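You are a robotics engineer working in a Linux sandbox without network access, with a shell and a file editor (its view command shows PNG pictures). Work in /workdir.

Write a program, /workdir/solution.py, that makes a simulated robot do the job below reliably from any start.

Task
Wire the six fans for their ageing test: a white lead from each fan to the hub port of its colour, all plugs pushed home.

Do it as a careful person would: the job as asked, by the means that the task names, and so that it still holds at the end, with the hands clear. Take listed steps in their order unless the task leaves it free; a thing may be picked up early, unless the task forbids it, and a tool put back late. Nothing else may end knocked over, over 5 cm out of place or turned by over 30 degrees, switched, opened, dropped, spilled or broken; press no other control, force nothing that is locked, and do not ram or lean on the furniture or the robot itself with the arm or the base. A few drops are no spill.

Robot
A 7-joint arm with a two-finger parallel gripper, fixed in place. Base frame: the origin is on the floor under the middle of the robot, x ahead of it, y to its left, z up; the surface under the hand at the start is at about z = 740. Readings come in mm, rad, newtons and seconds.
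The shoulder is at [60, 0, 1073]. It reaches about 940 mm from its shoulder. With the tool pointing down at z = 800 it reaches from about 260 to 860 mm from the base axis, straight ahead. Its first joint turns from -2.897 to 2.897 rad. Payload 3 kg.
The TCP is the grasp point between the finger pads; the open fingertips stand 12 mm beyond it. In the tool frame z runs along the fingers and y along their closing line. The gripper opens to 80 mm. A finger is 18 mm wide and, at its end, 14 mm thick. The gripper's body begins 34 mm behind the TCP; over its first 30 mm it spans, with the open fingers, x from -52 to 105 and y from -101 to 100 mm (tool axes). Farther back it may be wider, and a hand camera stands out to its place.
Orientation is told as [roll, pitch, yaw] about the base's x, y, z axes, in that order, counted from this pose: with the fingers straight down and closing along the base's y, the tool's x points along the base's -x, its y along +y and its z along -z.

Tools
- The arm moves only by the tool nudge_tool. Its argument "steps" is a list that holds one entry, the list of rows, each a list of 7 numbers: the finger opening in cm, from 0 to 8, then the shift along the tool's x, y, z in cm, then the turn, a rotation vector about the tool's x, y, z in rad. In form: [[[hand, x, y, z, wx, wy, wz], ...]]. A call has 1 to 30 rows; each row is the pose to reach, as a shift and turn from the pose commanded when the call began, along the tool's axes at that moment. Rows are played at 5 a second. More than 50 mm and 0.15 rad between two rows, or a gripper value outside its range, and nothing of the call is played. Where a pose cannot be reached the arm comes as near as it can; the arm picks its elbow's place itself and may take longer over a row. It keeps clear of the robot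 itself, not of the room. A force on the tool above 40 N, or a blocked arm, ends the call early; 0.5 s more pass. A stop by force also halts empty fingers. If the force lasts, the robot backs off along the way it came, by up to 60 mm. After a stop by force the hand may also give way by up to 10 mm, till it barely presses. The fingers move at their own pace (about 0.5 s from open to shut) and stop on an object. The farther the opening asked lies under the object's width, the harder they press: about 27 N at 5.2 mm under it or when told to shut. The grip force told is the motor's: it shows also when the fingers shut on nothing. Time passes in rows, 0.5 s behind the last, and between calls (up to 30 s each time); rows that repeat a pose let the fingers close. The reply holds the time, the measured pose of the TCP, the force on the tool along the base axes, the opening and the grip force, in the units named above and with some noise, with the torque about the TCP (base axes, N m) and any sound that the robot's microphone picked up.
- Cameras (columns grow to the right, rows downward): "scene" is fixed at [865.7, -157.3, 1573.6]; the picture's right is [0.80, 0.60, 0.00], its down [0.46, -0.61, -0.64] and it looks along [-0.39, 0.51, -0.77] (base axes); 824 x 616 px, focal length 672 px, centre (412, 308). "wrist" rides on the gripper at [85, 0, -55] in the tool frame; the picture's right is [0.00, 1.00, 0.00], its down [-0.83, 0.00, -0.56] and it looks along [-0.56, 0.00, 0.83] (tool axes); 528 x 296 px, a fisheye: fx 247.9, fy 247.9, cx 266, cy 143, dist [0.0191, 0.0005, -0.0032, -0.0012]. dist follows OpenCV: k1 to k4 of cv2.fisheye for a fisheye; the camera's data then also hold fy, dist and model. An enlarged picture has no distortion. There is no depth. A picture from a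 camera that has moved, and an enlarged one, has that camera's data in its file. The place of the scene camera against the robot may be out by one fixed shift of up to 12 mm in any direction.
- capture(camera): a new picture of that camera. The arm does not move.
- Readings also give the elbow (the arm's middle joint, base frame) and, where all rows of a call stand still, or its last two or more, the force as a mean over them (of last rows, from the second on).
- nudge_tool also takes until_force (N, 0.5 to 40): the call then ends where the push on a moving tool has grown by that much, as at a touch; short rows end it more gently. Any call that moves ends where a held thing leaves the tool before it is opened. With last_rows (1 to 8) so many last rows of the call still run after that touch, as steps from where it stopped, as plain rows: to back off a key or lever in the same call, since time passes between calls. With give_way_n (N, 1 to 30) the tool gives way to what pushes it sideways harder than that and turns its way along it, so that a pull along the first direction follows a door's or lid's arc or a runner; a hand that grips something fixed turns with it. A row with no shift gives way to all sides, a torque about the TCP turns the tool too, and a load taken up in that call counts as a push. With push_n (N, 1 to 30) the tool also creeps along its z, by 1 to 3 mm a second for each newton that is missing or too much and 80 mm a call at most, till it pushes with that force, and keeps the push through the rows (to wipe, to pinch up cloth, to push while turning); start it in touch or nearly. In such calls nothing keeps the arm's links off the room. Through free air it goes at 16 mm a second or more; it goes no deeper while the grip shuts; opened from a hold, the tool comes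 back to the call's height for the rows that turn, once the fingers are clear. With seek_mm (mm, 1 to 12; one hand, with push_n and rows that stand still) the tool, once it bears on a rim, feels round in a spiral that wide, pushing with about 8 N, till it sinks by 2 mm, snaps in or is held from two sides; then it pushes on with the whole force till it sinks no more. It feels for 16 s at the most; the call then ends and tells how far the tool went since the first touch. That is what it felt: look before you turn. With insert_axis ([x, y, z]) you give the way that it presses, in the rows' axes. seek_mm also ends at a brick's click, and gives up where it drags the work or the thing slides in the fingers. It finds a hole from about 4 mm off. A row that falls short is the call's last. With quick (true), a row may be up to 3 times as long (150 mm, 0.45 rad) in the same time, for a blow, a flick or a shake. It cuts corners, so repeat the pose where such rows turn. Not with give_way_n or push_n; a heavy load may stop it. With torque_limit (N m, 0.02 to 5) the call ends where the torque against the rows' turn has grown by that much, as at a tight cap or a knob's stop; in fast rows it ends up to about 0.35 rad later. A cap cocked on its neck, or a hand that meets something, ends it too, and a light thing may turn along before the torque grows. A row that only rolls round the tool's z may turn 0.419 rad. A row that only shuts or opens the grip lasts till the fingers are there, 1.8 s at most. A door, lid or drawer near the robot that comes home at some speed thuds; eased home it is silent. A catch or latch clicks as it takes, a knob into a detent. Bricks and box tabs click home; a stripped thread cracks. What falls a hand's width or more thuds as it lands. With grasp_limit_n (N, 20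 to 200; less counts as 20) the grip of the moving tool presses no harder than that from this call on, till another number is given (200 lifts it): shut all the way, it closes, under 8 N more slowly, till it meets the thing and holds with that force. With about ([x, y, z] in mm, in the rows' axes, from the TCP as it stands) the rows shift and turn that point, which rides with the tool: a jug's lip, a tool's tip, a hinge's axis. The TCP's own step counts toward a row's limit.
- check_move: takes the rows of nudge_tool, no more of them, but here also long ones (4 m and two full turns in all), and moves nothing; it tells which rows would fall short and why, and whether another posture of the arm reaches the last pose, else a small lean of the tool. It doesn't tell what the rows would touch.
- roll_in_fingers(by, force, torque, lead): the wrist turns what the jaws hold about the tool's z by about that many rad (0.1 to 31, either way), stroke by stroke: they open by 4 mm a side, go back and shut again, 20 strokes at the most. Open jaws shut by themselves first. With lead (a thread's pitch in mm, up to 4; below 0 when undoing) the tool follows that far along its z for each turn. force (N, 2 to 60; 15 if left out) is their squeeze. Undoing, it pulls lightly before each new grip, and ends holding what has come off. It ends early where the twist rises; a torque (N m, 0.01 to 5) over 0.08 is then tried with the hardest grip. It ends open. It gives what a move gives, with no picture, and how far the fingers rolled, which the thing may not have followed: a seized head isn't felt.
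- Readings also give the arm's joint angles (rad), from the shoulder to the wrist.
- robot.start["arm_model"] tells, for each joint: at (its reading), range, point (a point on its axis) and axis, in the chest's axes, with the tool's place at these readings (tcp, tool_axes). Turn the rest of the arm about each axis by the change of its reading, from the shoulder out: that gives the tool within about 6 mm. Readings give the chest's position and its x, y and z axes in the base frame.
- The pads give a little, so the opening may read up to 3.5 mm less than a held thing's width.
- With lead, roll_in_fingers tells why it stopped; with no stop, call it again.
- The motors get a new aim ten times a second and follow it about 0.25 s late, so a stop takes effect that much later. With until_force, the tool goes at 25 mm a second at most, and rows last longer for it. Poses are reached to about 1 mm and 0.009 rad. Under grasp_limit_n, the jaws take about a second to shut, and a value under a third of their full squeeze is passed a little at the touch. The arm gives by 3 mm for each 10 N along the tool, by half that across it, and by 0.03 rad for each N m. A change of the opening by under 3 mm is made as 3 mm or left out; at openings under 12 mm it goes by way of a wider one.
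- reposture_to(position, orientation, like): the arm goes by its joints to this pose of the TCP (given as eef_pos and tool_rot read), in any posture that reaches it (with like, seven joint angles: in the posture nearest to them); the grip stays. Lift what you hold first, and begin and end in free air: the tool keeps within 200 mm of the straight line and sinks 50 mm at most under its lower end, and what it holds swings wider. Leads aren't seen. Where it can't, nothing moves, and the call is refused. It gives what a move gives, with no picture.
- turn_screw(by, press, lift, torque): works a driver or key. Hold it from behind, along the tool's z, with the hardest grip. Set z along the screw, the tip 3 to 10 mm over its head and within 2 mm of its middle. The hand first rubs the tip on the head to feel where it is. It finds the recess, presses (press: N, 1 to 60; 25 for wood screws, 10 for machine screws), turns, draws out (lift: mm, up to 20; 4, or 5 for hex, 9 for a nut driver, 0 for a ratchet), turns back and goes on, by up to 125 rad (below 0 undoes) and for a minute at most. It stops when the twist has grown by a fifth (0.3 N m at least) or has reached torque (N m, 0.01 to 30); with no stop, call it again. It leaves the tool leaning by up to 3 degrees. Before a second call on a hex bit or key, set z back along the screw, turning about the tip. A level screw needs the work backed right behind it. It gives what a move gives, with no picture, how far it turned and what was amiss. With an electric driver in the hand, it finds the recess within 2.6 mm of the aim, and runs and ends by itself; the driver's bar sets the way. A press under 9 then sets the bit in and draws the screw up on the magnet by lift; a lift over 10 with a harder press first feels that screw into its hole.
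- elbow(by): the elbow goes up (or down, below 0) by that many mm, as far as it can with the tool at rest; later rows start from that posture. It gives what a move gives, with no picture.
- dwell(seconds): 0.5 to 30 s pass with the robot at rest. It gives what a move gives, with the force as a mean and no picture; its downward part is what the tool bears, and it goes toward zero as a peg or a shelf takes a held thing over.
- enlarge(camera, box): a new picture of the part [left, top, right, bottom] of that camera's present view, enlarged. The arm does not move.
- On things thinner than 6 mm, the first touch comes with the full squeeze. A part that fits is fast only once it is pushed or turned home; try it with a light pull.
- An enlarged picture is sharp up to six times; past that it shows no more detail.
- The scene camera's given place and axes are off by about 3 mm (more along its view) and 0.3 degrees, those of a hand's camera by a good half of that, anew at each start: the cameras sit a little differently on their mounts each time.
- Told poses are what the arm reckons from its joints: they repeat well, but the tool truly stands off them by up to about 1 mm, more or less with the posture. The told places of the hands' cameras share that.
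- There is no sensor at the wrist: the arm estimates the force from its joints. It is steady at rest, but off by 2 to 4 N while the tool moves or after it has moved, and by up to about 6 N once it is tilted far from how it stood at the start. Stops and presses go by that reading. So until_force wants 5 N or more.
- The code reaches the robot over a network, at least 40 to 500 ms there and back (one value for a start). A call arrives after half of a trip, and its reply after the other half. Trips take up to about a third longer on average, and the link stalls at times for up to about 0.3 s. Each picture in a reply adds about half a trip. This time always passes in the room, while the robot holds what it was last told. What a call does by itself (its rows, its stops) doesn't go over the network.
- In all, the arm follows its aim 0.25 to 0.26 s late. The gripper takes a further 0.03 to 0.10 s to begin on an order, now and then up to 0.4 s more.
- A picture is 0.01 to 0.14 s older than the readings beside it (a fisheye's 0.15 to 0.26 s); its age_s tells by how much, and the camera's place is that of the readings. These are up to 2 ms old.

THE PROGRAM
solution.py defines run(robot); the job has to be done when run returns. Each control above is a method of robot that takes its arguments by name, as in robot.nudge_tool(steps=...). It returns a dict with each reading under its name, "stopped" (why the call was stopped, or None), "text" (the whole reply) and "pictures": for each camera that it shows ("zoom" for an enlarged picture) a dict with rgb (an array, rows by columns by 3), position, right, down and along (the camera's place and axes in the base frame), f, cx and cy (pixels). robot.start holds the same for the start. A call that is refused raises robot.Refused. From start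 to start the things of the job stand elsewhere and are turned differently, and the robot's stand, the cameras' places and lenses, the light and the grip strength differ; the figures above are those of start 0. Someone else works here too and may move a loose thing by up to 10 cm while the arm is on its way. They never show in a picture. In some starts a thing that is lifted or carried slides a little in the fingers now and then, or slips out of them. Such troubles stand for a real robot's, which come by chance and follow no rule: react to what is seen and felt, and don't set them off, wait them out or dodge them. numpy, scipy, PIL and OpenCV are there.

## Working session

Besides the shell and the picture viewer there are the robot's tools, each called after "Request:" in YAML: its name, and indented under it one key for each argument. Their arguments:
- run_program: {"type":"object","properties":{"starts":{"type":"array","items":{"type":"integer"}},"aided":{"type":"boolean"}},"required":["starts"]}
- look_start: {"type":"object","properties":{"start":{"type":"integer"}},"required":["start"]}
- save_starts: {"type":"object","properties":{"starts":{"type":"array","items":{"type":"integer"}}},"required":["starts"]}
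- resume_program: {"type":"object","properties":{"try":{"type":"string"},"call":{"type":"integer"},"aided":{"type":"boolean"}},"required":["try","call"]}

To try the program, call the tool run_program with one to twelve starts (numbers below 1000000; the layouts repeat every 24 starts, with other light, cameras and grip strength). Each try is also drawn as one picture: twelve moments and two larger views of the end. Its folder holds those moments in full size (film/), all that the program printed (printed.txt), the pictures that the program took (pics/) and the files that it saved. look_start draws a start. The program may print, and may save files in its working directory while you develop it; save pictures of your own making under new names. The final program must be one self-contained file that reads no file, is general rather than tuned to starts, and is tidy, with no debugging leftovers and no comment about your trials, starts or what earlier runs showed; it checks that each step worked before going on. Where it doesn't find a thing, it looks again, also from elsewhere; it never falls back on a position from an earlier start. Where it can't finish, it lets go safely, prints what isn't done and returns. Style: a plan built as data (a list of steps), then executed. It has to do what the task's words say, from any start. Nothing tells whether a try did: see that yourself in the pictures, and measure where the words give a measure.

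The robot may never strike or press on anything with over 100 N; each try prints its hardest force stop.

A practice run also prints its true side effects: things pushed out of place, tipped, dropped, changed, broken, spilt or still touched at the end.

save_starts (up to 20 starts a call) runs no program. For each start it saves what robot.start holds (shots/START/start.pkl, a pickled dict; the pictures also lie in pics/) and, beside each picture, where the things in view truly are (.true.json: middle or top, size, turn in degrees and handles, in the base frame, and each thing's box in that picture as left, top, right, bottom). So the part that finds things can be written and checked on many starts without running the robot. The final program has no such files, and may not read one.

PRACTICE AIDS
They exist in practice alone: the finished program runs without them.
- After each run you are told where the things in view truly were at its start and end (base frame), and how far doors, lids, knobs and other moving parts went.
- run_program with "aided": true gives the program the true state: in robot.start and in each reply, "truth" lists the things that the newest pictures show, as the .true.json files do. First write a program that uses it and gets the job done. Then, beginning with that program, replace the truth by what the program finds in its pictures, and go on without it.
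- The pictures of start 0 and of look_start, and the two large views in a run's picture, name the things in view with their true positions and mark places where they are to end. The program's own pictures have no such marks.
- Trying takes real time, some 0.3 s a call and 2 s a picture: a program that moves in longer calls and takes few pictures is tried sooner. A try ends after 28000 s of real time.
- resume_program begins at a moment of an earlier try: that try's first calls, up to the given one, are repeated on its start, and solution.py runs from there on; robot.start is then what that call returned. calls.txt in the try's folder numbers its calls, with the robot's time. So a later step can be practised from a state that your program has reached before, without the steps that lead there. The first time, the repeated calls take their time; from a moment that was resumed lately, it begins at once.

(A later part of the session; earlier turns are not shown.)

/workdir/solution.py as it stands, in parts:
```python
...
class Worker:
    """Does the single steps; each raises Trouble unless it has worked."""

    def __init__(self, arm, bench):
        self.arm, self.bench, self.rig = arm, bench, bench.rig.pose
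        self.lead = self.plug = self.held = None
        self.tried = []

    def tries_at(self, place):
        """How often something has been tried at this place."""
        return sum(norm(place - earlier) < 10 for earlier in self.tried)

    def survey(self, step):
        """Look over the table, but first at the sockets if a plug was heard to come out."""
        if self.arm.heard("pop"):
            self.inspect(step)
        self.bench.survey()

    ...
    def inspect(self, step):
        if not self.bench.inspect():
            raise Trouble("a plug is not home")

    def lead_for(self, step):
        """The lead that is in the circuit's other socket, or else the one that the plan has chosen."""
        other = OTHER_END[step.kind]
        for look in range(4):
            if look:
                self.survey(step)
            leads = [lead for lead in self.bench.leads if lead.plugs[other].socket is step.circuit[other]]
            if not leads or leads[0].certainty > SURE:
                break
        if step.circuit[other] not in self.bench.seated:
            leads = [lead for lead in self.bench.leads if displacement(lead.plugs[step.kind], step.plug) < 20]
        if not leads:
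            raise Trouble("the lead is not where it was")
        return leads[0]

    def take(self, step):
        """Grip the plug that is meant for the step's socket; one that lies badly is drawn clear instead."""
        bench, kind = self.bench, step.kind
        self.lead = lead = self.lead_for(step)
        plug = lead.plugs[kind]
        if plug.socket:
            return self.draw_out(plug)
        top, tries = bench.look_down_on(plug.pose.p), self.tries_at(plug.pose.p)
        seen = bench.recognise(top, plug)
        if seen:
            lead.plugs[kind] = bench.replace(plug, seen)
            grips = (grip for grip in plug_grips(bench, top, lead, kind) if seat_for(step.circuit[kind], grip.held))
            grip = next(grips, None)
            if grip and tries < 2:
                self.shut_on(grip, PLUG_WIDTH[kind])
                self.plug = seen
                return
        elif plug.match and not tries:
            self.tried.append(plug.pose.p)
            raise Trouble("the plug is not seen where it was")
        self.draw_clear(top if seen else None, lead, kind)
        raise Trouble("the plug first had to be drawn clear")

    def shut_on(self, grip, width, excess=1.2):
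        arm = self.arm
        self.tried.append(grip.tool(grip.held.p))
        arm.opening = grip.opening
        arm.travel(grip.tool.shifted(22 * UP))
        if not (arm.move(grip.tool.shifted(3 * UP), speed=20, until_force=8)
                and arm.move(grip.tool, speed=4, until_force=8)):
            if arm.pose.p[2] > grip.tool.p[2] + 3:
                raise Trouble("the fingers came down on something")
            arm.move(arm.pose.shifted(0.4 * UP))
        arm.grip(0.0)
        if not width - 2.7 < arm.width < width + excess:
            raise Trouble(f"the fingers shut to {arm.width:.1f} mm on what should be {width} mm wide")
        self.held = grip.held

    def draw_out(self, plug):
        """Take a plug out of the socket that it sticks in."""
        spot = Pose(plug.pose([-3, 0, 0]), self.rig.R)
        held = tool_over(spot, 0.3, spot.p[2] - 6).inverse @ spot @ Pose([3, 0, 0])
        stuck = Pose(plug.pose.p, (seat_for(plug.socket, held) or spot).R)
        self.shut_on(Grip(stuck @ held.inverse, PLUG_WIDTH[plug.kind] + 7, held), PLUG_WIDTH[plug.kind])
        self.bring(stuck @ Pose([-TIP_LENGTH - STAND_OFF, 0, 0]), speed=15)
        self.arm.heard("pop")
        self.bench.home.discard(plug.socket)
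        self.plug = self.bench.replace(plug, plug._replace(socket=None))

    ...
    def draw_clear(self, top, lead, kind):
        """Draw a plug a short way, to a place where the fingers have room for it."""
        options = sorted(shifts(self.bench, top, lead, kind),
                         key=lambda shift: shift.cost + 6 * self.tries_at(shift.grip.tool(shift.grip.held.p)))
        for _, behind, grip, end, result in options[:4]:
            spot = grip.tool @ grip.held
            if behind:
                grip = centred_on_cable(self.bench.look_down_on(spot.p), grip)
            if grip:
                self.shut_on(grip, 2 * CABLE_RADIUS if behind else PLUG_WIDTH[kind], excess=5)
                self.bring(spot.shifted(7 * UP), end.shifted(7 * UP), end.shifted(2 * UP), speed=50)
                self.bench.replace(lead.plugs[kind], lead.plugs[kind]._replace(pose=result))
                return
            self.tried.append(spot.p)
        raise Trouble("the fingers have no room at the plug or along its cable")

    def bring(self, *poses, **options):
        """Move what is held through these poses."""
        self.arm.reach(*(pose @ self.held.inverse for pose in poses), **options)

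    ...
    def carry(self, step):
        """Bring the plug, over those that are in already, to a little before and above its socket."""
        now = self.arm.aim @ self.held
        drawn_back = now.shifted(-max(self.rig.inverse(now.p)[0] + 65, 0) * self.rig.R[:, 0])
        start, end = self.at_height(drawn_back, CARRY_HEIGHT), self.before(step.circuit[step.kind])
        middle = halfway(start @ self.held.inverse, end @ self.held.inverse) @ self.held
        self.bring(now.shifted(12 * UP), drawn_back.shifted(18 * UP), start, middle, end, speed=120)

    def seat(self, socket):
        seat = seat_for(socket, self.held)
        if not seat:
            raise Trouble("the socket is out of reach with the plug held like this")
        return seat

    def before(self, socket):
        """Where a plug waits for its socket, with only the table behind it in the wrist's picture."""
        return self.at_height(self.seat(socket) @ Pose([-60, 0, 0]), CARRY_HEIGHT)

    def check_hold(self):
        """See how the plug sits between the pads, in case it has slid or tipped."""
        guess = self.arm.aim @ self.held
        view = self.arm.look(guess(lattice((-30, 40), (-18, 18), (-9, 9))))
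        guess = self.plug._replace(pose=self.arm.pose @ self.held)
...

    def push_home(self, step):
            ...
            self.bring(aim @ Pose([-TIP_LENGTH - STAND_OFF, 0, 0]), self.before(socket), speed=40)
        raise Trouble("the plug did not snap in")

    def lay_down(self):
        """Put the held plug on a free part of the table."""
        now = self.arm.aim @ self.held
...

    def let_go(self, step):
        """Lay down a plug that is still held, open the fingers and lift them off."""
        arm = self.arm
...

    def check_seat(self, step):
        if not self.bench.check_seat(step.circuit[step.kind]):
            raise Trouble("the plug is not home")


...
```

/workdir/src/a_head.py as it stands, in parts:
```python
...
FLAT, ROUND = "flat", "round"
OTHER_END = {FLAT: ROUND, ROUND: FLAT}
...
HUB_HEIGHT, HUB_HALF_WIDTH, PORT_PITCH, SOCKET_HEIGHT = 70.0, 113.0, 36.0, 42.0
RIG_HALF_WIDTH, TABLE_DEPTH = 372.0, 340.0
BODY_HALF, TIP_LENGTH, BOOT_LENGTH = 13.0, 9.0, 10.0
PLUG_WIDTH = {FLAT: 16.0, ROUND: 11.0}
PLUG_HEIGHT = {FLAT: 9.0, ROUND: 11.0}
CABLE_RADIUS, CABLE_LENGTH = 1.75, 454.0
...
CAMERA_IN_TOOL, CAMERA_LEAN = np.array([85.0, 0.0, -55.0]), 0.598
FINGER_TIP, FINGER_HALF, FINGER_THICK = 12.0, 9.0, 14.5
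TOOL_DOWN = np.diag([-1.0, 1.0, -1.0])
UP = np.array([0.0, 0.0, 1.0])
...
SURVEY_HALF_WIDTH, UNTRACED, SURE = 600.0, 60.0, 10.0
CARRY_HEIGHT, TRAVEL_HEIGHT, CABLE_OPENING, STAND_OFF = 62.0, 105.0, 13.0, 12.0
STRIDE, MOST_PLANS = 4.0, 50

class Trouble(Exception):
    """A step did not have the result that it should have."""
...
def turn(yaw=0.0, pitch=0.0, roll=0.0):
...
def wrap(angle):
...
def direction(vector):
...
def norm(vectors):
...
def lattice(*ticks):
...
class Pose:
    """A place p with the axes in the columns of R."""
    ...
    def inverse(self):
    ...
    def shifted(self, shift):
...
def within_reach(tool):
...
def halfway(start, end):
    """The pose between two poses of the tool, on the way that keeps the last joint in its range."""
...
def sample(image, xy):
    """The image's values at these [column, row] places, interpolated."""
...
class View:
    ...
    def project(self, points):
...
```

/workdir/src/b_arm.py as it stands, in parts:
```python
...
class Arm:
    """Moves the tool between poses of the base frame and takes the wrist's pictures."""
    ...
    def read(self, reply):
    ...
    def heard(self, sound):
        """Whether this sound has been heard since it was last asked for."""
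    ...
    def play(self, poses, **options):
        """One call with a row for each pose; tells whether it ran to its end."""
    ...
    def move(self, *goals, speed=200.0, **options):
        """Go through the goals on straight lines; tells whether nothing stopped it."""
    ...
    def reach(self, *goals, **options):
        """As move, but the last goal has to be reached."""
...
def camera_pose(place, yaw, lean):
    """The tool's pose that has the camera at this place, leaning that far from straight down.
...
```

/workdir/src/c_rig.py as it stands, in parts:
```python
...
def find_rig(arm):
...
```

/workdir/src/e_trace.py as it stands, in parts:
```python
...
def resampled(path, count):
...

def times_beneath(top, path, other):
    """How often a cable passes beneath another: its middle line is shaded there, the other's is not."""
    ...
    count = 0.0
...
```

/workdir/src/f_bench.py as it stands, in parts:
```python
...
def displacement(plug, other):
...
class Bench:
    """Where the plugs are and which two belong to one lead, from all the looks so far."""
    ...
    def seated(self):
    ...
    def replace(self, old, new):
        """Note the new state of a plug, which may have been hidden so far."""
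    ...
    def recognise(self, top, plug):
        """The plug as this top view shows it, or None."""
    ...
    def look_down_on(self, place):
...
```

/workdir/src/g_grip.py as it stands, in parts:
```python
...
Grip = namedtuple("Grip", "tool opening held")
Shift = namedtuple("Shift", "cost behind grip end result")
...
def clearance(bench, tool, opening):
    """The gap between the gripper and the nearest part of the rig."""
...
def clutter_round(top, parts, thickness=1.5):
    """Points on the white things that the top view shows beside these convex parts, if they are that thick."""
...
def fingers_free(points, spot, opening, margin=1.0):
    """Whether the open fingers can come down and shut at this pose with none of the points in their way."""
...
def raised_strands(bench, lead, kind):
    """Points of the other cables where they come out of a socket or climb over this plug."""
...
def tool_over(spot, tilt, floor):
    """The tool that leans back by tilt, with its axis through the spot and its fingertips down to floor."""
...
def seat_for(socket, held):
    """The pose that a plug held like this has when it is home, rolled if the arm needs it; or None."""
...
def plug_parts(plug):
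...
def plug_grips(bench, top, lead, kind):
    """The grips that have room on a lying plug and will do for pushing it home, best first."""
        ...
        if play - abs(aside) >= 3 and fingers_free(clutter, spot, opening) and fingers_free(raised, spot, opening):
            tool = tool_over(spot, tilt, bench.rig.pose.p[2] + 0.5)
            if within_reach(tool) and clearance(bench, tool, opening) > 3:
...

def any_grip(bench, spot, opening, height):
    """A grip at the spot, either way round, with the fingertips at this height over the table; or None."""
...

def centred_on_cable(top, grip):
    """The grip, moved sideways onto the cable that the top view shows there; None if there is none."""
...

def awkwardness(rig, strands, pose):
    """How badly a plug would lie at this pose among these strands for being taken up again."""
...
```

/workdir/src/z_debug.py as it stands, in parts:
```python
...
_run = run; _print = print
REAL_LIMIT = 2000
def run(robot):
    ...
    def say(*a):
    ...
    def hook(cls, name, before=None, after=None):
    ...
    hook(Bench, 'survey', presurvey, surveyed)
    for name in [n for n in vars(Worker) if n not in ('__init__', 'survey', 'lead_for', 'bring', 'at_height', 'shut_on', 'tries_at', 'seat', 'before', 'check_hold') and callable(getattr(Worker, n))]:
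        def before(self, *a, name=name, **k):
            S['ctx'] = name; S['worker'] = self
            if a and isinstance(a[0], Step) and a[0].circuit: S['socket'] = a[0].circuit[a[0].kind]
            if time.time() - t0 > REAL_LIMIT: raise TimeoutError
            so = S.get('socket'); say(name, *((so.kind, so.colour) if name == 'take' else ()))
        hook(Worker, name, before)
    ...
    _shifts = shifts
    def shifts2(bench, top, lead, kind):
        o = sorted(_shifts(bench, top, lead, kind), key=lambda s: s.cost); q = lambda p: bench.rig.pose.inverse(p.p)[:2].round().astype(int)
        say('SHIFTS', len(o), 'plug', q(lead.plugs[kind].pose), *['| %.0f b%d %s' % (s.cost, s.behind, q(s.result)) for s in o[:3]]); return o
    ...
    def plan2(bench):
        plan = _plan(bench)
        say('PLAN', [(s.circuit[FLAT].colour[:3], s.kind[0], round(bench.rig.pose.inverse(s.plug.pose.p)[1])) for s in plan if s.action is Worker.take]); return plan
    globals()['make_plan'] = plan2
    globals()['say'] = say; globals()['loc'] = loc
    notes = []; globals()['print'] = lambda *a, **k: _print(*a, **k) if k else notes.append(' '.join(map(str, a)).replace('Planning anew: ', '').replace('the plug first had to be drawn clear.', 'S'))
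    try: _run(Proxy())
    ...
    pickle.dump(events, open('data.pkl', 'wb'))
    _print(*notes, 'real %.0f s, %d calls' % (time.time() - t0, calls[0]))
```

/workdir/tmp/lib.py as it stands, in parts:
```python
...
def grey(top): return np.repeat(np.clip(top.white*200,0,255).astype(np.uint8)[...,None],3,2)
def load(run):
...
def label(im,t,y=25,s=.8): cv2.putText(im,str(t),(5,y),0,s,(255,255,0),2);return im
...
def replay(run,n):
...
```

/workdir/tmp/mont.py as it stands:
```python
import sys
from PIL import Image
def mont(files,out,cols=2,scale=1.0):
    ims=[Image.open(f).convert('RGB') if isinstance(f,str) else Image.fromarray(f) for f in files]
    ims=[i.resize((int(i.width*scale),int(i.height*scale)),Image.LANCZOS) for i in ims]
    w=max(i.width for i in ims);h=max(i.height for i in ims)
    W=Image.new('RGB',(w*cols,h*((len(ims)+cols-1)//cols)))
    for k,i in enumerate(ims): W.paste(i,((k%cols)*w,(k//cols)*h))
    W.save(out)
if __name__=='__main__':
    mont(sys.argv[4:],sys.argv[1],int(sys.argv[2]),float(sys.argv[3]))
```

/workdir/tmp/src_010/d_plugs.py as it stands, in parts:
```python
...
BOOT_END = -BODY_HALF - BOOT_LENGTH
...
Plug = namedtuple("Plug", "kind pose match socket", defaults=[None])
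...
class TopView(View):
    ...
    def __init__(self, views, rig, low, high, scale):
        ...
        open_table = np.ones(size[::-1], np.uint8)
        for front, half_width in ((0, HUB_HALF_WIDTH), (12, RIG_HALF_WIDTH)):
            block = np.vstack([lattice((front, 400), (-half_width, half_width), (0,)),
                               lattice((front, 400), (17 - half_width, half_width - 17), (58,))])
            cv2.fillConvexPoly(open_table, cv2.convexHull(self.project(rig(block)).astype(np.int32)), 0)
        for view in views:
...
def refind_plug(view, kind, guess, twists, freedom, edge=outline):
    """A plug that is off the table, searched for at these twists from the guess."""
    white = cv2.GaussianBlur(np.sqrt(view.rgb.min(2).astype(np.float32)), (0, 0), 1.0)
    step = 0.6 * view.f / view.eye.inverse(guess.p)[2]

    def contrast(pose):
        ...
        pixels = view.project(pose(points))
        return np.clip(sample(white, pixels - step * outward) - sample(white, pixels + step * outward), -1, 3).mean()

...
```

```bash
cd /workdir && rm -rf tmp/src_011 && cp -r src tmp/src_011 && python - <<'E'
import re
def sub(f,a,b):
    s=open(f).read();assert s.count(a)==1,(f,a,s.count(a));open(f,'w').write(s.replace(a,b))
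def cut(f,a,new):
    s=open(f).read();i=s.index(a);open(f,'w').write(s[:i]+new)

sub('src/d_plugs.py','''        for front, half_width in ((0, HUB_HALF_WIDTH), (12, RIG_HALF_WIDTH)):
            block = np.vstack([lattice((front, 400), (-half_width, half_width), (0,)),
                               lattice((front, 400), (17 - half_width, half_width - 17), (58,))])
''','''        for foot, front, half_width in ((6, 0, HUB_HALF_WIDTH), (12, 12, RIG_HALF_WIDTH)):
            block = np.vstack([lattice((foot, 400), (-half_width, half_width), (0,)),
                               lattice((front, 400), (17 - half_width, half_width - 17), (58,))])
''')
cut('src/e_trace.py','def times_beneath','''def underpasses(top, path, other):
    """Where a cable passes beneath another, and how surely: its middle line is shaded there, the other's is not."""
    places = resampled(path, 900)
    lines = [top.project(line) for line in (places, resampled(other, 900))]
    gaps, found = cdist(*lines) * top.scale, []
    for spans in ndimage.find_objects(ndimage.label(gaps < 5)[0]):
        if gaps[spans].min() < 2.5:
            shades = [sample(top.white, line[span]) + 0.01 for line, span in zip(lines, spans)]
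            own, others = (shade.min() / np.percentile(shade, 75) for shade in shades)
            found.append((places[spans[0]].mean(0), np.clip(0.5 + (others - own) / 0.16, 0, 1)))
    return found
''')

sub('src/g_grip.py','bench.rig.pose.p[2] + 0.5)','bench.rig.pose.p[2] + 0.8)')
s=open('src/g_grip.py').read()
centred=s[s.index('def centred_on_cable'):s.index('def awkwardness')]
cut('src/g_grip.py','def any_grip','''def any_grip(bench, spot, opening, height, tilts=(0.0, 0.2, -0.2, 0.38, -0.38)):
    """A grip at the spot, either way round, with the fingertips at this height over the table; or None."""
    tools = (tool_over(spot @ Pose(R=turn(facing)), tilt, bench.rig.pose.p[2] + height)
             for tilt in tilts for facing in (0, np.pi))
    return next((Grip(tool, opening, tool.inverse @ spot) for tool in tools
                 if within_reach(tool) and clearance(bench, tool, opening) > 4), None)


def straddle(width, skew):
    """The opening that goes over a thing of this width that lies askew between the fingers."""
    return width / np.cos(skew) + 2 * FINGER_HALF * abs(np.tan(skew)) + 6


def plug_holds(bench, top, lead, kind):
    """(cost, grip) for drawing a plug away; the fingertips stay above cables that lie beside it."""
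    plug, raised = lead.plugs[kind], raised_strands(bench, lead, kind)
    cables, plugs = (clutter_round(top, plug_parts(plug), thickness) for thickness in (1.5, 9.5))
    near_sockets = raised[raised[:, 2] > bench.rig.pose.p[2] + 22]
    for along, skew in lattice((0, -5, 5, -10, 10), (0, 0.3, -0.3, 0.6, -0.6, 0.85, -0.85)):
        spot = Pose(plug.pose([along, 0, 0]), turn(plug.pose.yaw + skew))
        opening = straddle(PLUG_WIDTH[kind], skew)
        if fingers_free(plugs, spot, opening) and fingers_free(near_sockets, spot, opening, 3):
            shallow, brushing = not fingers_free(cables, spot, opening), not fingers_free(raised, spot, opening, 3)
            grip = any_grip(bench, spot, opening, 3.6, (0.0, 0.1)) if shallow else any_grip(bench, spot, opening, 0.5)
            if grip:
                yield abs(along) / 10 + 4 * skew ** 2 + 2 * shallow + 8 * brushing, grip


def cable_holds(bench, lead, kind):
    """(cost, grip, how far behind the plug's middle) for drawing a plug away by its cable."""
    course = lead.courses[kind]
    others = np.vstack(bench.strands(lead, kind, 2 * CABLE_LENGTH) + plug_parts(lead.plugs[OTHER_END[kind]]))
    for index in range(3, len(course) - 15, 3):
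        cable = Pose(course[index], turn(direction(course[index - 2] - course[index + 2])))
        around = np.vstack([others, course[:max(index - 9, 0)], course[index + 9:]])
        x, _, z = bench.rig.pose.inverse(cable.p)
        for skew in (0, 0.4, -0.4, 0.8, -0.8) if x > 10 - TABLE_DEPTH and z < 10 else ():
            spot, opening = cable @ Pose(R=turn(skew)), straddle(4 * CABLE_RADIUS, skew)
            grip = fingers_free(around, spot, opening, 4) and any_grip(bench, spot, opening, 0.0)
            if grip:
                yield 1.5 + index / 8 + 2 * abs(skew), grip._replace(held=grip.tool.inverse @ cable), STRIDE * index - BOOT_END
                break


'''+centred+'''def out_of_bounds(rig, place, margin=0):
    x, y, _ = rig.inverse(place)
    return max(margin - x - TABLE_DEPTH, 0) + max(margin + abs(y) - (SURVEY_HALF_WIDTH - 60), 0)


def awkwardness(rig, strands, pose):
    """How badly a plug would lie at this pose among these strands for being taken up again."""
    askew = wrap(pose.yaw - rig.yaw)
    room = cdist(pose([[-3, -18, 0], [-3, 18, 0], [12, 0, 0]])[:, :2], strands[:, :2]).min(0)
    crowding = np.interp(room, (0, 12, 22, 45), (13, 10, 3, 0)) * np.interp(strands[:, 2] - rig.p[2], (2, 4, 20), (1, 1.4, 2))
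    outside = max(rig.inverse(pose.p)[0] + 60 + 60 * abs(np.sin(askew)), 0) + out_of_bounds(rig, pose.p, 90)
    tool = Pose(pose.p, turn(pose.yaw, -0.2) @ TOOL_DOWN)
    return crowding.max(initial=0) + outside / 6 + 15 * (not within_reach(tool)) + 0.5 * askew ** 2


def shifts(bench, top, lead, kind, coming):
    """For each hold the best way to move it so that the plug lies clear, also of the cables that are coming.

    A plug that is held near by goes with the hand; one that is held far off trails after it.
    """
    rig, plug, other_end = bench.rig.pose, lead.plugs[kind].pose, lead.plugs[OTHER_END[kind]]
    strands = np.vstack(bench.strands(lead, kind, 200) + coming)
    tall = np.vstack([raised_strands(bench, lead, kind)]
                     + [other.pose.p for each in bench.leads for other in each.plugs.values() if other.pose is not plug])
    on_plug = sorted(plug_holds(bench, top, lead, kind), key=lambda hold: hold[0])[:1] if top else []
    for cost, grip, behind in [(*hold, 0) for hold in on_plug] + list(cable_holds(bench, lead, kind)):
        spot, stiff, options = grip.tool @ grip.held, np.exp(-(behind / 130) ** 2), []
        slack = max(norm(spot.p - other_end.pose.p), 0.75 * (CABLE_LENGTH - behind))
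        for swerve, length, twist in lattice(np.radians(range(-150, 181, 30)), (30, 45, 60, 80, 110, 150, 200),
                                             (0, 0.7, -0.7) if behind < 60 else (0,)):
            end = spot @ Pose(turn(swerve) @ [-length, 0, 0], turn(twist))
            carried, pull = end @ spot.inverse @ plug, (end.p - plug.p) * [1, 1, 0]
            trailed = Pose(plug.p + pull * max(1 - behind / (norm(pull) + 1e-6), 0), turn(direction(-pull)))
            result = Pose(stiff * carried.p + (1 - stiff) * trailed.p, (carried if stiff > 0.5 else trailed).R)
            outcome = sum(share * awkwardness(rig, strands, pose) for share, pose in
                          ((0.5, result), (stiff / 2, carried), ((1 - stiff) / 2, trailed)))
            idle = np.interp(norm(result.p - plug.p), (0, 30), (25, 0))
            brushing = np.interp(cdist(np.linspace(spot.p, end.p, 7)[1:, :2], tall[:, :2]).min(), (8, 32), (8, 0))
            strain = (max(norm(end.p - other_end.pose.p) - slack, 0) / (2 if other_end.socket else 20)
                      + min(behind / 8, 20) * max(-np.cos(swerve), 0))
            options.append(Shift(cost + outcome + idle + brushing + strain + length / 25 + abs(twist)
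                                 + out_of_bounds(rig, end.p, 20) / 3, behind, grip, end, result))
        for shift in sorted(options, key=lambda shift: shift.cost):
            tool = shift.end @ grip.held.inverse
            if within_reach(tool) and clearance(bench, tool, grip.opening) > 6:
                yield shift
                break
''')
E
cat > src/h_steps.py <<'E'

# ---------------------------------------------------------------- the steps

class Worker:
    """Does the single steps; each raises Trouble unless it has worked."""

    def __init__(self, arm, bench):
        self.arm, self.bench, self.rig = arm, bench, bench.rig.pose
        self.lead = self.plug = self.held = None
        self.tried = []

    def tries_at(self, place):
        """How often something has been tried at this place."""
        return sum(norm(place - earlier) < 14 for earlier in self.tried)

    def survey(self):
        """Look over the table, but first at the sockets if a plug was heard to come out."""
        if self.arm.heard("pop"):
            self.inspect()
        self.bench.survey()

    def review(self, plugs):
        """Make sure that these plugs, which are still to do, lie as they did."""
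        self.survey()
        if any(all(displacement(plug, now) > 15 for now in self.bench.plugs[plug.kind]) for plug in plugs):
            raise Trouble("other leads lie differently now")

    def inspect(self):
        if not self.bench.inspect():
            raise Trouble("a plug is not home")

    def feel_table(self):
        """Touch a free spot of the table to learn its height more exactly."""
        arm, places = self.arm, lattice(range(-260, -80, 20), range(-300, 301, 20), (0,))
        room = cdist(self.rig(places), clutter_round(self.bench.top, [])).min(1, initial=45)
        spot = self.rig @ Pose(places[(room - norm(places) / 40).argmax()])
        arm.opening = LEAST_OPENING
        arm.travel(tool_over(spot, 0.1, spot.p[2] + 7))
        if arm.move(tool_over(spot, 0.1, spot.p[2] - 8), speed=4, until_force=7):
            raise Trouble("the table was not felt")
        error = np.clip(arm.pose.p[2] - tool_over(spot, 0.1, spot.p[2]).p[2], -3, 1.5)
        for pose in [self.rig] + [socket.pose for circuit in self.bench.rig.circuits for socket in circuit.values()]:
            pose.p[2] += error

    def lead_of(self, plug):
        for lead in self.bench.leads:
            if displacement(lead.plugs[plug.kind], plug) < 10:
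                return lead
        raise Trouble("the lead is not where it was")

    def lead_in(self, socket):
        """The lead that has a plug in this socket, after further looks if its other end is in doubt."""
        for look in range(4):
            if look:
                self.survey()
            lead = self.lead_of(self.bench.seated[socket])
            if lead.certainty > SURE:
                break
        return lead

    def look_at(self, lead, kind):
        """A top view that shows this plug, or None."""
        plug = lead.plugs[kind]
        top = self.bench.look_down_on(plug.pose.p)
        seen = self.bench.recognise(top, plug)
        if seen:
            lead.plugs[kind] = self.bench.replace(plug, seen)
        elif plug.match and not self.tries_at(plug.pose.p):
            self.tried.append(plug.pose.p)
            raise Trouble("the plug is not seen where it was")
        return top if seen else None

    def take(self, circuit, plug):
        """Grip the plug for one of the circuit's sockets; if the fingers have no room there, make room instead."""
        bench, kind, other_socket = self.bench, plug.kind, circuit[OTHER_END[plug.kind]]
        self.lead = lead = self.lead_in(other_socket) if other_socket in bench.seated else self.lead_of(plug)
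        if lead.plugs[kind].socket:
            return self.draw_out(lead.plugs[kind])
        top = self.look_at(lead, kind)
        plug = lead.plugs[kind]
        tries = self.tries_at(plug.pose.p)
        for grip in plug_grips(bench, top, lead, kind) if top and tries % 3 < 2 else ():
            if seat_for(circuit[kind], grip.held):
                self.shut_on(grip, PLUG_WIDTH[kind])
                self.plug = plug
                return
        overhead = [other for other in bench.seated.values() if norm(other.pose([-40, 0, 0]) - plug.pose.p) < 110]
        if self.draw_clear(top, lead, kind, [], 36 - 5 * tries if overhead else np.inf):
            raise Trouble("the plug first had to be drawn clear")
        self.tried.append(plug.pose.p)
        if overhead:
            self.draw_out(min(overhead, key=lambda other: norm(other.pose.p - plug.pose.p) + 30 * self.tries_at(other.pose.p)))
        raise Trouble("the fingers have no room at the plug or along its cable")

    def make_way(self, plug, coming):
        """Draw a plug out of the way of the cables that are coming, if that is easily done."""
        lead = self.lead_of(plug)
        self.draw_clear(self.look_at(lead, plug.kind), lead, plug.kind, coming, 22)

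    def shut_on(self, grip, width, snug=True):
        arm = self.arm
        self.tried.append(grip.tool(grip.held.p))
        arm.opening = grip.opening
        arm.travel(grip.tool.shifted(22 * UP))
        if not (arm.move(grip.tool.shifted(3 * UP), speed=20, until_force=8)
                and arm.move(grip.tool, speed=4, until_force=8)):
            if arm.pose.p[2] > grip.tool.p[2] + 3:
                raise Trouble("the fingers came down on something")
            arm.move(arm.pose.shifted(0.4 * UP))
        arm.grip(0.0)
        if not width - PADS_GIVE < arm.width < (width + 1.2 if snug else grip.opening - 2):
            raise Trouble(f"the fingers shut to {arm.width:.1f} mm on what should be {width} mm wide")
        self.held = grip.held

    def draw_out(self, plug):
        """Take a plug out of the socket that it sticks in."""
        self.lead, spot = self.lead_of(plug), Pose(plug.pose([-3, 0, 0]), self.rig.R)
        held = tool_over(spot, 0.3, spot.p[2] - 6).inverse @ spot @ Pose([3, 0, 0])
        stuck = Pose(plug.pose.p, (seat_for(plug.socket, held) or spot).R)
        self.shut_on(Grip(stuck @ held.inverse, PLUG_WIDTH[plug.kind] + 7, held), PLUG_WIDTH[plug.kind])
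        self.bring(stuck @ Pose([-TIP_LENGTH - STAND_OFF, 0, 0]), speed=15)
        self.arm.heard("pop")
        self.bench.home.discard(plug.socket)
        self.plug = self.bench.replace(plug, plug._replace(socket=None))

    def draw_clear(self, top, lead, kind, coming, most):
        """Draw a plug to where the fingers have room for it, unless that costs more than most; tells whether it did."""
        plug = lead.plugs[kind]
        options = [shift._replace(cost=shift.cost + 6 * self.tries_at(shift.grip.tool(shift.grip.held.p)))
                   for shift in shifts(self.bench, top, lead, kind, coming)]
        for cost, behind, grip, end, result in sorted(options, key=lambda shift: shift.cost)[:4]:
            if cost > most:
                break
            spot = grip.tool @ grip.held
            if behind:
                grip = centred_on_cable(self.bench.look_down_on(spot.p), grip)
                self.tried.append(plug.pose.p if grip else spot.p)
            if grip:
                self.shut_on(grip, 2 * CABLE_RADIUS if behind else PLUG_HEIGHT[kind], snug=False)
                self.bring(spot.shifted(7 * UP), end.shifted(7 * UP), end.shifted(2 * UP), speed=50)
                self.bench.replace(plug, plug._replace(pose=result))
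                return True
        return False

    def bring(self, *poses, **options):
        """Move what is held through these poses."""
        self.arm.reach(*(pose @ self.held.inverse for pose in poses), **options)

    def at_height(self, pose, height):
        return pose.shifted((self.rig.p[2] + height - pose.p[2]) * UP)

    def carry(self, socket):
        """Bring the plug, over those that are in already, to a little before and above its socket."""
        now = self.arm.aim @ self.held
        drawn_back = now.shifted(-max(self.rig.inverse(now.p)[0] + 65, 0) * self.rig.R[:, 0])
        start, end = self.at_height(drawn_back, CARRY_HEIGHT), self.before(socket)
        middle = halfway(start @ self.held.inverse, end @ self.held.inverse) @ self.held
        self.bring(now.shifted(12 * UP), drawn_back.shifted(18 * UP), start, middle, end, speed=120)

    def seat(self, socket):
        seat = seat_for(socket, self.held)
        if not seat:
            raise Trouble("the socket is out of reach with the plug held like this")
        return seat

    def before(self, socket):
        """Where a plug waits for its socket, with only the table behind it in the wrist's picture."""
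        return self.at_height(self.seat(socket) @ Pose([-60, 0, 0]), CARRY_HEIGHT)

    def check_hold(self):
        """See how the plug sits between the pads, in case it has slid or tipped."""
        arm, kind = self.arm, self.plug.kind
        if arm.width < PLUG_WIDTH[kind] - PADS_GIVE:
            raise Trouble("the plug has slipped in the fingers")
        view = arm.look((arm.aim @ self.held)(lattice((-30, 40), (-18, 18), (-9, 9))))
        guess = self.plug._replace(pose=arm.pose @ self.held)
        near, far = (refind_plug(view, kind, guess.pose, lattice((0,), (0,), rises, (0,), pitches, (0,)),
                                 (0.1, 0.5, 3, 0.01, 0.2, 0.02), end_outline)
                     for rises, pitches in (((0,), (0,)), (range(-8, 9), np.arange(-5, 6) * 0.08)))
        seen = far if far.match > near.match + 0.1 else near
        if seen.match > 0.9 and displacement(seen, guess) > 1.3:
            slide = guess.pose.inverse @ seen.pose
            self.held = self.held @ Pose([0, 0, slide.p[2]], turn(pitch=-np.arcsin(slide.R[2, 0])))

    def push_home(self, socket):
        """Push the plug into its socket till it snaps in; if it balks, try a little higher and lower."""
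        arm = self.arm
        arm.heard("snap")
        for higher in (0, 2, -2):
            self.check_hold()
            seat = self.seat(socket)
            aim = seat.shifted(higher * UP)
            self.bring(aim @ Pose([-TIP_LENGTH - STAND_OFF, 0, 0]), speed=80)
            if arm.move(aim @ Pose([-TIP_LENGTH - 1, 0, 0]) @ self.held.inverse, speed=20, until_force=8):
                arm.move(aim @ Pose([7, 0, 0]) @ self.held.inverse, speed=6, until_force=25)
            if arm.heard("snap"):
                arm.play([arm.pose])
                self.bench.replace(self.plug, Plug(socket.kind, seat, 1.0, socket))
                self.plug = None
                return
            self.bring(aim @ Pose([-TIP_LENGTH - STAND_OFF, 0, 0]), self.before(socket), speed=40)
        raise Trouble("the plug did not snap in")

    def lay_down(self):
        """Put the held plug on a free part of the table."""
        now = self.arm.aim @ self.held
        strands = np.vstack(self.bench.strands(self.lead, self.plug.kind, 300))
        other_end = self.lead.plugs[OTHER_END[self.plug.kind]].pose.p
        places = lattice(range(-240, -80, 20), self.rig.inverse(now.p)[1] + np.arange(-160, 161, 20), (8,))
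        spot = min((self.rig @ Pose(place) for place in places), key=lambda pose: awkwardness(self.rig, strands, pose)
                   + norm(pose.p - now.p) / 60 + max(norm(pose.p - other_end) - 300, 0) / 5)
        poses = self.at_height(now @ Pose([-20, 0, 0]), CARRY_HEIGHT), self.at_height(spot, CARRY_HEIGHT)
        if self.arm.move(*(pose @ self.held.inverse for pose in poses), speed=80):
            self.arm.move(spot @ self.held.inverse, speed=20, until_force=8)

    def let_go(self):
        """Lay down a plug that is still held, open the fingers and lift them off."""
        arm = self.arm
        if self.plug:
            if arm.width > 1:
                self.lay_down()
            self.bench.replace(self.plug, self.plug._replace(pose=arm.pose @ self.held))
        self.plug = self.held = None
        if arm.opening == 0:
            arm.grip(max(arm.width + 8, LEAST_OPENING))
            arm.move(arm.aim.shifted(45 * UP), speed=100)

    def check_seat(self, socket):
        if not self.bench.check_seat(socket):
            raise Trouble("the plug is not home")

    def stand_back(self):
        self.arm.travel(camera_pose(self.rig([-250, 0, 400]), self.rig.yaw, CAMERA_LEAN))
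E
cat > src/i_plan.py <<'E'

# ---------------------------------------------------------------- the plan

# A step is a method of the Worker followed by its arguments.
PREPARATION = [(Worker.survey,), (Worker.feel_table,)]
FIRST_STEPS = [(Worker.let_go,), (Worker.survey,)]
LAST_STEPS = [(Worker.inspect,), (Worker.stand_back,)]

Job = namedtuple("Job", "lead circuit first")


def hanging_cable(rig, first, second):
    """About where the cable will run between two plugs that are at these places and face the rig."""
    back, share = -rig.R[:, 0], np.linspace(0, 1, 60)[:, None]
    blend = np.array([1, 5, 10, 10, 5, 1]) * share ** np.arange(6) * (1 - share) ** np.arange(5, -1, -1)
    across = first + np.outer([0, 0, 0.3, 0.7, 1, 1], second - first)
    for depth in range(0, 400, 10):
        cable = blend @ (across + np.outer([0, 90, depth, depth, 90, 0], back))
        if norm(np.diff(cable, axis=0)).sum() > CABLE_LENGTH + 40:
            break
    cable = resampled(cable, 100)
    sag = np.interp(range(100), (7, 15, 37), (1, 0.85, 0))
    cable[:, 2] = rig.p[2] + CABLE_RADIUS + sag * (first - rig.p)[2] + sag[::-1] * (second - rig.p)[2]
    return cable


def course_of(rig, circuit):
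    return hanging_cable(rig, circuit[FLAT].pose.p, circuit[ROUND].pose.p)


def first_stretch(rig, job):
    """How the cable will come out of the job's first socket while its second plug is still on the table."""
    return hanging_cable(rig, job.circuit[job.first].pose.p, job.lead.plugs[OTHER_END[job.first]].pose.p)[:40]


def hindrance(cable, *plugs):
    """How much a cable that runs like this is in the way of taking these plugs."""
    return sum(np.clip(1.6 - norm((cable - plug.pose.p)[:, :2]).min() / 28, 0, 1) for plug in plugs)


def overhang(rig, cable, *plugs):
    """How much the parts of a cable that stand out from the sockets keep the hand from these plugs."""
    high = cable[cable[:, 2] > rig.p[2] + 20]
    return sum(np.clip((np.interp(rig.inverse(plug.pose.p)[0], (-60, -30), (42, 65))
                        - norm((high - plug.pose.p)[:, :2]).min()) / 20, 0, 1) for plug in plugs if not plug.socket)


def dragging(crossings, circuit):
    """How far a lead would drag these places, where it passes beneath another, when it is wired into the circuit."""
    return sum(sureness * max(sum(norm(place - socket.pose.p) for socket in circuit.values()) - CABLE_LENGTH, 0)
               for place, sureness in crossings)


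def effort(rig, job):
    """What it takes to do this job, apart from the other leads."""
    second = job.lead.plugs[OTHER_END[job.first]]
    (plug, other_plug), (socket, other_socket) = ([part[kind].pose.p for kind in (job.first, second.kind)]
                                                  for part in (job.lead.plugs, job.circuit))
    sides = np.array([plug - other_plug, socket - other_plug, socket - other_socket]) @ rig.R[:, 1] > 0
    travel = (norm(socket - plug) ** 2 + norm(other_socket - other_plug) ** 2) / 100 ** 2
    spread = max(norm(socket - other_plug) - 380, 0) / 20
    cable = first_stretch(rig, job)
    return 0.6 * travel + spread + np.diff(sides) @ [10, 5] + 8 * hindrance(cable, second) + 15 * overhang(rig, cable, second)


def share_out(bench, leads, circuits):
    """The jobs for these leads and circuits, in the order in which the leads hook and cover each other least."""
    rig, indices = bench.rig.pose, range(len(leads))
    courses = [course_of(rig, circuit) for circuit in circuits]
    beneath = {(one, other): underpasses(bench.top, leads[one].path, leads[other].path)
               for one, other in itertools.permutations(indices, 2)}
    jobs, costs, haste = {}, {}, {}
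    for (one, lead), (place, circuit) in itertools.product(enumerate(leads), enumerate(circuits)):
        jobs[one, place] = job = min((Job(lead, circuit, first) for first in circuit), key=lambda job: effort(rig, job))
        pinned = any(cdist(lead.path, other.path).min() < 5 for other in bench.leads if not other.loose)
        costs[one, place] = effort(rig, job) * (1 + pinned)
        for other in set(indices) - {one}:
            under, over = (sum(sureness for _, sureness in beneath[pair]) for pair in ((one, other), (other, one)))
            drag, plugs = dragging(beneath[one, other], circuit) / 5, leads[other].plugs.values()
            costs[one, place] += min(over, 1) * drag
            haste[one, place, other] = (25 * under + drag + 10 * hindrance(leads[other].path, *lead.plugs.values())
                                        + 8 * hindrance(courses[place], *plugs) + 10 * overhang(rig, courses[place], *plugs)
                                        + 3 * (cdist(courses[place][:, :2], leads[other].path[:, :2]).min() < 10))

    @functools.lru_cache(maxsize=None)
    def best(loose, unwired):
        choices = []
        for one, place in itertools.product(loose, unwired):
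            cost, order = best(loose - {one}, unwired - {place})
            cost += costs[one, place] + sum(haste[one, place, other] for other in loose - {one})
            choices.append((cost, [(one, place)] + order))
        return min(choices, default=(0.0, []))

    return [jobs[choice] for choice in best(frozenset(indices), frozenset(range(len(circuits))))[1]]


def steps_for(bench, jobs):
    """The steps for the first of these jobs: make way for its cable, then put in its plugs."""
    rig, (lead, circuit, first), steps = bench.rig.pose, jobs[0], []
    courses = [course_of(rig, job.circuit) for job in jobs]
    waiting = [(plug, courses[:index]) for index, job in enumerate(jobs) if index for plug in job.lead.plugs.values()]
    own = [(lead.plugs[OTHER_END[first]], [first_stretch(rig, jobs[0])])] if lead.loose else []
    for plug, coming in waiting + own:
        if overhang(rig, coming[0], plug) > 0.5:
            steps += [(Worker.make_way, plug, coming), (Worker.let_go,), (Worker.survey,)]
    looks = (Worker.survey,), (Worker.review, [plug for plug, _ in waiting])
    for kind, look in zip((first, OTHER_END[first]), looks):
        socket = circuit[kind]
        if socket not in bench.home:
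            steps += [(Worker.take, circuit, lead.plugs[kind]), (Worker.carry, socket), (Worker.push_home, socket),
                      (Worker.let_go,), (Worker.check_seat, socket), look]
    return steps


def make_plan(bench):
    """The steps that are still to do: undo what is crossed over, finish what is begun, wire the rest."""
    rig, jobs = bench.rig, []
    circuit_of = {socket: circuit for circuit in rig.circuits for socket in circuit.values()}
    for lead in bench.leads:
        sockets = [plug.socket for plug in lead.plugs.values() if plug.socket]
        if sockets and circuit_of[sockets[0]] is circuit_of[sockets[-1]]:
            circuit, other = circuit_of[sockets[0]], OTHER_END[sockets[0].kind]
            if circuit[other] in sockets or circuit[other] not in bench.seated:
                jobs += [Job(lead, circuit, sockets[0].kind)] * (not bench.home.issuperset(circuit.values()))
                continue
        if sockets and lead.certainty > 2 * SURE and lead.plugs[ROUND].socket:
            return [(Worker.draw_out, lead.plugs[ROUND]), (Worker.let_go,)]
    begun = [plug for job in jobs for plug in job.lead.plugs.values()]
    jobs.sort(key=lambda job: overhang(rig.pose, course_of(rig.pose, job.circuit), *begun)
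              - overhang(rig.pose, course_of(rig.pose, job.circuit), *job.lead.plugs.values()))
    unwired = [circuit for circuit in rig.circuits if not set(circuit.values()) & set(bench.seated)]
    jobs += share_out(bench, [lead for lead in bench.leads if lead.loose], unwired)
    return [step for index in range(len(jobs)) for step in steps_for(bench, jobs[index:])][:-1] or LAST_STEPS


def unfinished(bench):
    """The colours of the fans that are not wired to their port with both plugs home."""
    wired = [{plug.socket for plug in lead.plugs.values()} & bench.home for lead in bench.leads]
    return [circuit[ROUND].colour for circuit in bench.rig.circuits if set(circuit.values()) not in wired]


def carry_out(worker, plan):
    """Do the steps; tells whether all have worked."""
    try:
        for action, *arguments in plan:
            action(worker, *arguments)
    except Trouble as trouble:
        print(f"Planning anew: {trouble}.")
        return False
    return True


def run(robot):
    arm = Arm(robot)
    try:
        bench = Bench(arm, find_rig(arm))
    except Trouble as trouble:
        print(f"Not done: no fan is wired, as {trouble}.")
        return
    arm.table = bench.rig.pose.p[2]
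    worker = Worker(arm, bench)
    carry_out(worker, PREPARATION)
    for _ in range(MOST_PLANS):
        if carry_out(worker, FIRST_STEPS):
            plan = make_plan(bench)
            if carry_out(worker, plan) and plan is LAST_STEPS and not unfinished(bench):
                print("All six fans are wired.")
                return
    carry_out(worker, FIRST_STEPS + LAST_STEPS)
    print(f"Not done: these fans are not surely wired: {', '.join(unfinished(bench))}.")
E
sed -i 's/CARRY_HEIGHT, TRAVEL_HEIGHT, CABLE_OPENING, STAND_OFF = 62.0, 105.0, 13.0, 12.0/CARRY_HEIGHT, TRAVEL_HEIGHT, STAND_OFF = 62.0, 105.0, 12.0/; s/^FINGER_TIP, FINGER_HALF, FINGER_THICK = .*/&\nLEAST_OPENING, PADS_GIVE = 13.0, 2.7/; s/STRIDE, MOST_PLANS = 4.0, 50/STRIDE, MOST_PLANS = 4.0, 70/' src/a_head.py
cat tmp/t26.py
```

```text
exec(open('/workdir/tmp/lib.py').read())
ims=[]
for run,K,C in [('010_start5','flat','yellow'),('010_start5','round','pink'),('010_start9','flat','yellow'),('010_start23','round','pink')]:
    E,rig=load(run)
    for e in E:
        if e.get('ctx')=='check_seat' and e['socket'][:2]==(K,C):
            v=ev_view(e);k,c,p=e['socket'];seat=Pose(p,rig.R)@Pose([-13,0,0])
            s=refind_plug(v,k,seat,lattice(range(-9, 4), range(-2, 3), *[(0,)] * 4),(3, 1, 0.3, 0.02, 0.03, 0.1))
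            t='%s c%d %.1f %.0f'%(run[9:],e['call'],seat.inverse(s.pose.p)[0],np.degrees((seat.inverse@s.pose).yaw))
            q=v.project(p).astype(int);h=int(v.f*13/v.eye.inverse(p)[2])
            ims.append(label(cv2.resize(cv2.getRectSubPix(v.rgb,(2*h,2*h),tuple(map(float,q)))[::-1,::-1],(160,160)),t,14,.5))
mont(ims,'tmp/a.png',12,1)
```

```bash
cd /workdir && python - <<'E'
def sub(f,a,b):
    s=open(f).read();assert s.count(a)==1,(f,a,s.count(a));open(f,'w').write(s.replace(a,b))
sub('src/d_plugs.py','''    white = cv2.GaussianBlur(np.sqrt(view.rgb.min(2).astype(np.float32)), (0, 0), 1.0)
''','''    white = cv2.GaussianBlur(view.rgb.min(2) / np.sqrt(view.rgb.max(2).astype(np.float32) + 1), (0, 0), 1.0)
''')
sub('src/d_plugs.py','-1, 3).mean()','-1, 1.5).mean()')
f='src/z_debug.py'
sub(f,'''not in ('__init__', 'survey', 'lead_for', ''','''not in ('__init__', 'survey', 'lead_of', 'lead_in', 'look_at', ''')
sub(f,'''            if a and isinstance(a[0], Step) and a[0].circuit: S['socket'] = a[0].circuit[a[0].kind]
''','''            if name == 'take': S['socket'] = a[0][a[1].kind]
''')
sub(f,'''if name == 'take' else ()))''','''if name == 'take' else (a[0].kind,) if name in ('make_way', 'draw_out') else ()))''')
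sub(f,'''    def shifts2(bench, top, lead, kind):
        o = sorted(_shifts(bench, top, lead, kind),''','''    hook(Worker, 'feel_table', after=lambda self, r: (say('TABLE', round(self.rig.p[2], 2)), notes.append('T%.1f' % self.rig.p[2])))
    hook(Worker, 'make_way', after=lambda self, r, *a: notes.append('M' if self.held else 'm'))
    def shifts2(bench, top, lead, kind, coming):
        o = sorted(_shifts(bench, top, lead, kind, coming),''')
sub(f,'''        say('PLAN', [(s.circuit[FLAT].colour[:3], s.kind[0], round(bench.rig.pose.inverse(s.plug.pose.p)[1])) for s in plan if s.action is Worker.take]); return plan''',
'''        Y = lambda p: p.kind[0] + str(round(bench.rig.pose.inverse(p.pose.p)[1]))
        say('PLAN', *[s[1][FLAT].colour[:3] + ':' + Y(s[2]) if s[0] is Worker.take else 'M:' + Y(s[1]) for s in plan if s[0] in (Worker.take, Worker.make_way)]); return plan
    for L in (PREPARATION, FIRST_STEPS, LAST_STEPS): L[:] = [(getattr(Worker, s[0].__name__),) for s in L]''')
sub(f,""".replace('the plug first had to be drawn clear.', 'S'))""",""".replace('the plug first had to be drawn clear.', 'S').replace('other leads lie differently now.', 'R').replace('the lead is not where it was.', 'W').replace('the fingers have no room at the plug or along its cable.', 'NOROOM'))""")
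sub(f,"_print(*notes, ","_print(*[k + ('x%d' % n if n > 1 else '') for k, n in ((k, len(list(g))) for k, g in itertools.groupby(notes))], ")
sub(f,"REAL_LIMIT = 2000","REAL_LIMIT = 2400")
E
cat > tmp/t46.py <<'E'
exec(open('/workdir/tmp/lib.py').read())
from multiprocessing import Pool
def one(a):
    run,n=a.split(',');n=int(n);E,rig=load(run);b=replay(run,n);t=time.time();plan=make_plan(b);t=time.time()-t
    Y=lambda p:p.kind[0]+str(round(rig.inverse(p.pose.p)[1]))
    txt=' '.join(s[1][FLAT].colour[:3]+':'+Y(s[2]) if s[0] is Worker.take else 'M:'+Y(s[1]) for s in plan if s[0] in(Worker.take,Worker.make_way))
    im=grey(b.top);C=dict(pink=(255,120,170),purple=(160,60,255),blue=(40,120,255),green=(0,220,0),orange=(255,140,0),yellow=(255,255,0));k=0;P=lambda q:b.top.project(q).astype(np.int32);lab=[]
    for s in plan:
        if s[0] is Worker.take:
            k+=1;c=C[s[1][FLAT].colour];l=[l for l in b.leads if l.plugs[s[2].kind] is s[2]][0];cv2.polylines(im,[P(l.path)],False,c,6);lab.append((P(s[2].pose.p),k))
            cv2.circle(im,tuple(map(int,P(s[1][s[2].kind].pose.p-42*UP+20*rig.R[:,0]))),14,c,-1)
        if s[0] is Worker.make_way:
            l=[l for l in b.leads if l.plugs[s[1].kind] is s[1]][0];t0=time.time();S=sorted(shifts(b,b.top,l,s[1].kind,s[2]),key=lambda s:s.cost)
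            if S: cv2.arrowedLine(im,tuple(map(int,P(s[1].pose.p))),tuple(map(int,P(S[0].result.p))),(255,0,0),5);txt+=' [%.0f b%d %.0fs]'%(S[0].cost,S[0].behind,time.time()-t0)
    W=im.shape[1];im=np.rot90(im).copy()
    for q,k in lab: cv2.putText(im,str(k),(int(q[1])+15,int(W-q[0])+20),0,2,(255,255,255),4)
    return label(cv2.resize(im[100:960,180:2260],None,fx=.29,fy=.29,interpolation=cv2.INTER_AREA),a[9:],240),f'{a[9:]} {t:.1f}s {txt}'
R=Pool(2).map(one,sys.argv[1:]);mont([r[0] for r in R],'tmp/a.png',3,1)
for r in R: print(r[1])
E
time python tmp/t46.py 011_start{1,2,3,4,5,6,9,23},1 010_start{0,7},1 009_start20,1
```

```text
1,1 0.4s M:r-45 yel:f-146 yel:r-226 blu:r-45 blu:f34 gre:f189 gre:r105 M:r73 pin:f154 pin:r73 pur:r306 pur:f384 ora:f-312 ora:r-396 [3 b0 1s] [8 b35 1s]
2,1 0.3s M:r-99 yel:f-162 yel:r-234 M:r55 blu:f-16 blu:r-99 ora:f-342 ora:r-420 gre:f229 gre:r163 M:r55 pin:f131 pin:r55 pur:r335 pur:f407 [8 b0 1s] [2 b0 1s] [5 b0 1s]
3,1 0.3s ora:f-173 ora:r-257 yel:r-18 yel:f60 blu:r44 blu:f126 pin:r335 pin:f415 pur:f280 pur:r205 gre:f-322 gre:r-391
4,1 0.4s yel:r-140 yel:f-57 blu:r-17 blu:f67 ora:f-267 ora:r-351 pur:f311 pur:r226 M:r46 gre:f266 gre:r183 pin:f125 pin:r46 [8 b0 1s]
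5,1 0.4s M:f-20 M:r29 blu:f-87 blu:r-169 yel:r-104 yel:f-20 gre:r29 gre:f115 ora:f-214 ora:r-294 M:r200 M:r71 pin:f162 pin:r71 pur:f283 pur:r200 [3 b0 1s] [7 b0 1s] [3 b0 1s] [5 b0 1s]
6,1 0.4s yel:r91 yel:f175 blu:r-13 blu:f69 M:f266 pur:f269 pur:r185 pin:r183 pin:f266 gre:f-68 gre:r-151 ora:f-313 ora:r-397 [2 b0 0s]
9,1 0.3s M:r-81 yel:f-130 yel:r-203 blu:f1 blu:r-81 M:r209 pin:f142 pin:r54 ora:f-359 ora:r-426 gre:f292 gre:r209 pur:r322 pur:f403 [2 b0 2s] [5 b0 1s]
23,1 0.4s yel:f-132 yel:r-211 ora:f-201 ora:r-286 M:f30 blu:r12 blu:f96 pin:r179 pin:f260 pur:f351 pur:r274 gre:r-45 gre:f30 [7 b35 1s]
0,1 0.3s ora:f-234 ora:r-310 yel:r12 yel:f94 M:f67 pin:r166 pin:f246 gre:r-23 gre:f67 pur:f367 pur:r283 blu:f-51 blu:r-134 [8 b0 1s]
7,1 0.4s pin:f1 pin:r-83 M:r-71 yel:f-158 yel:r-242 blu:f3 blu:r-71 gre:f280 gre:r209 ora:f-296 ora:r-380 pur:r304 pur:f380 [10 b71 2s]
20,1 0.4s M:f-5 M:f-154 blu:r34 blu:f113 pin:r167 pin:f246 gre:f-5 gre:r-84 yel:f-154 yel:r-237 pur:r284 pur:f364 ora:f-292 ora:r-374 [10 b0 1s] [4 b0 1s]
real	0m32.386s
user	0m58.316s
sys	0m1.883s
```

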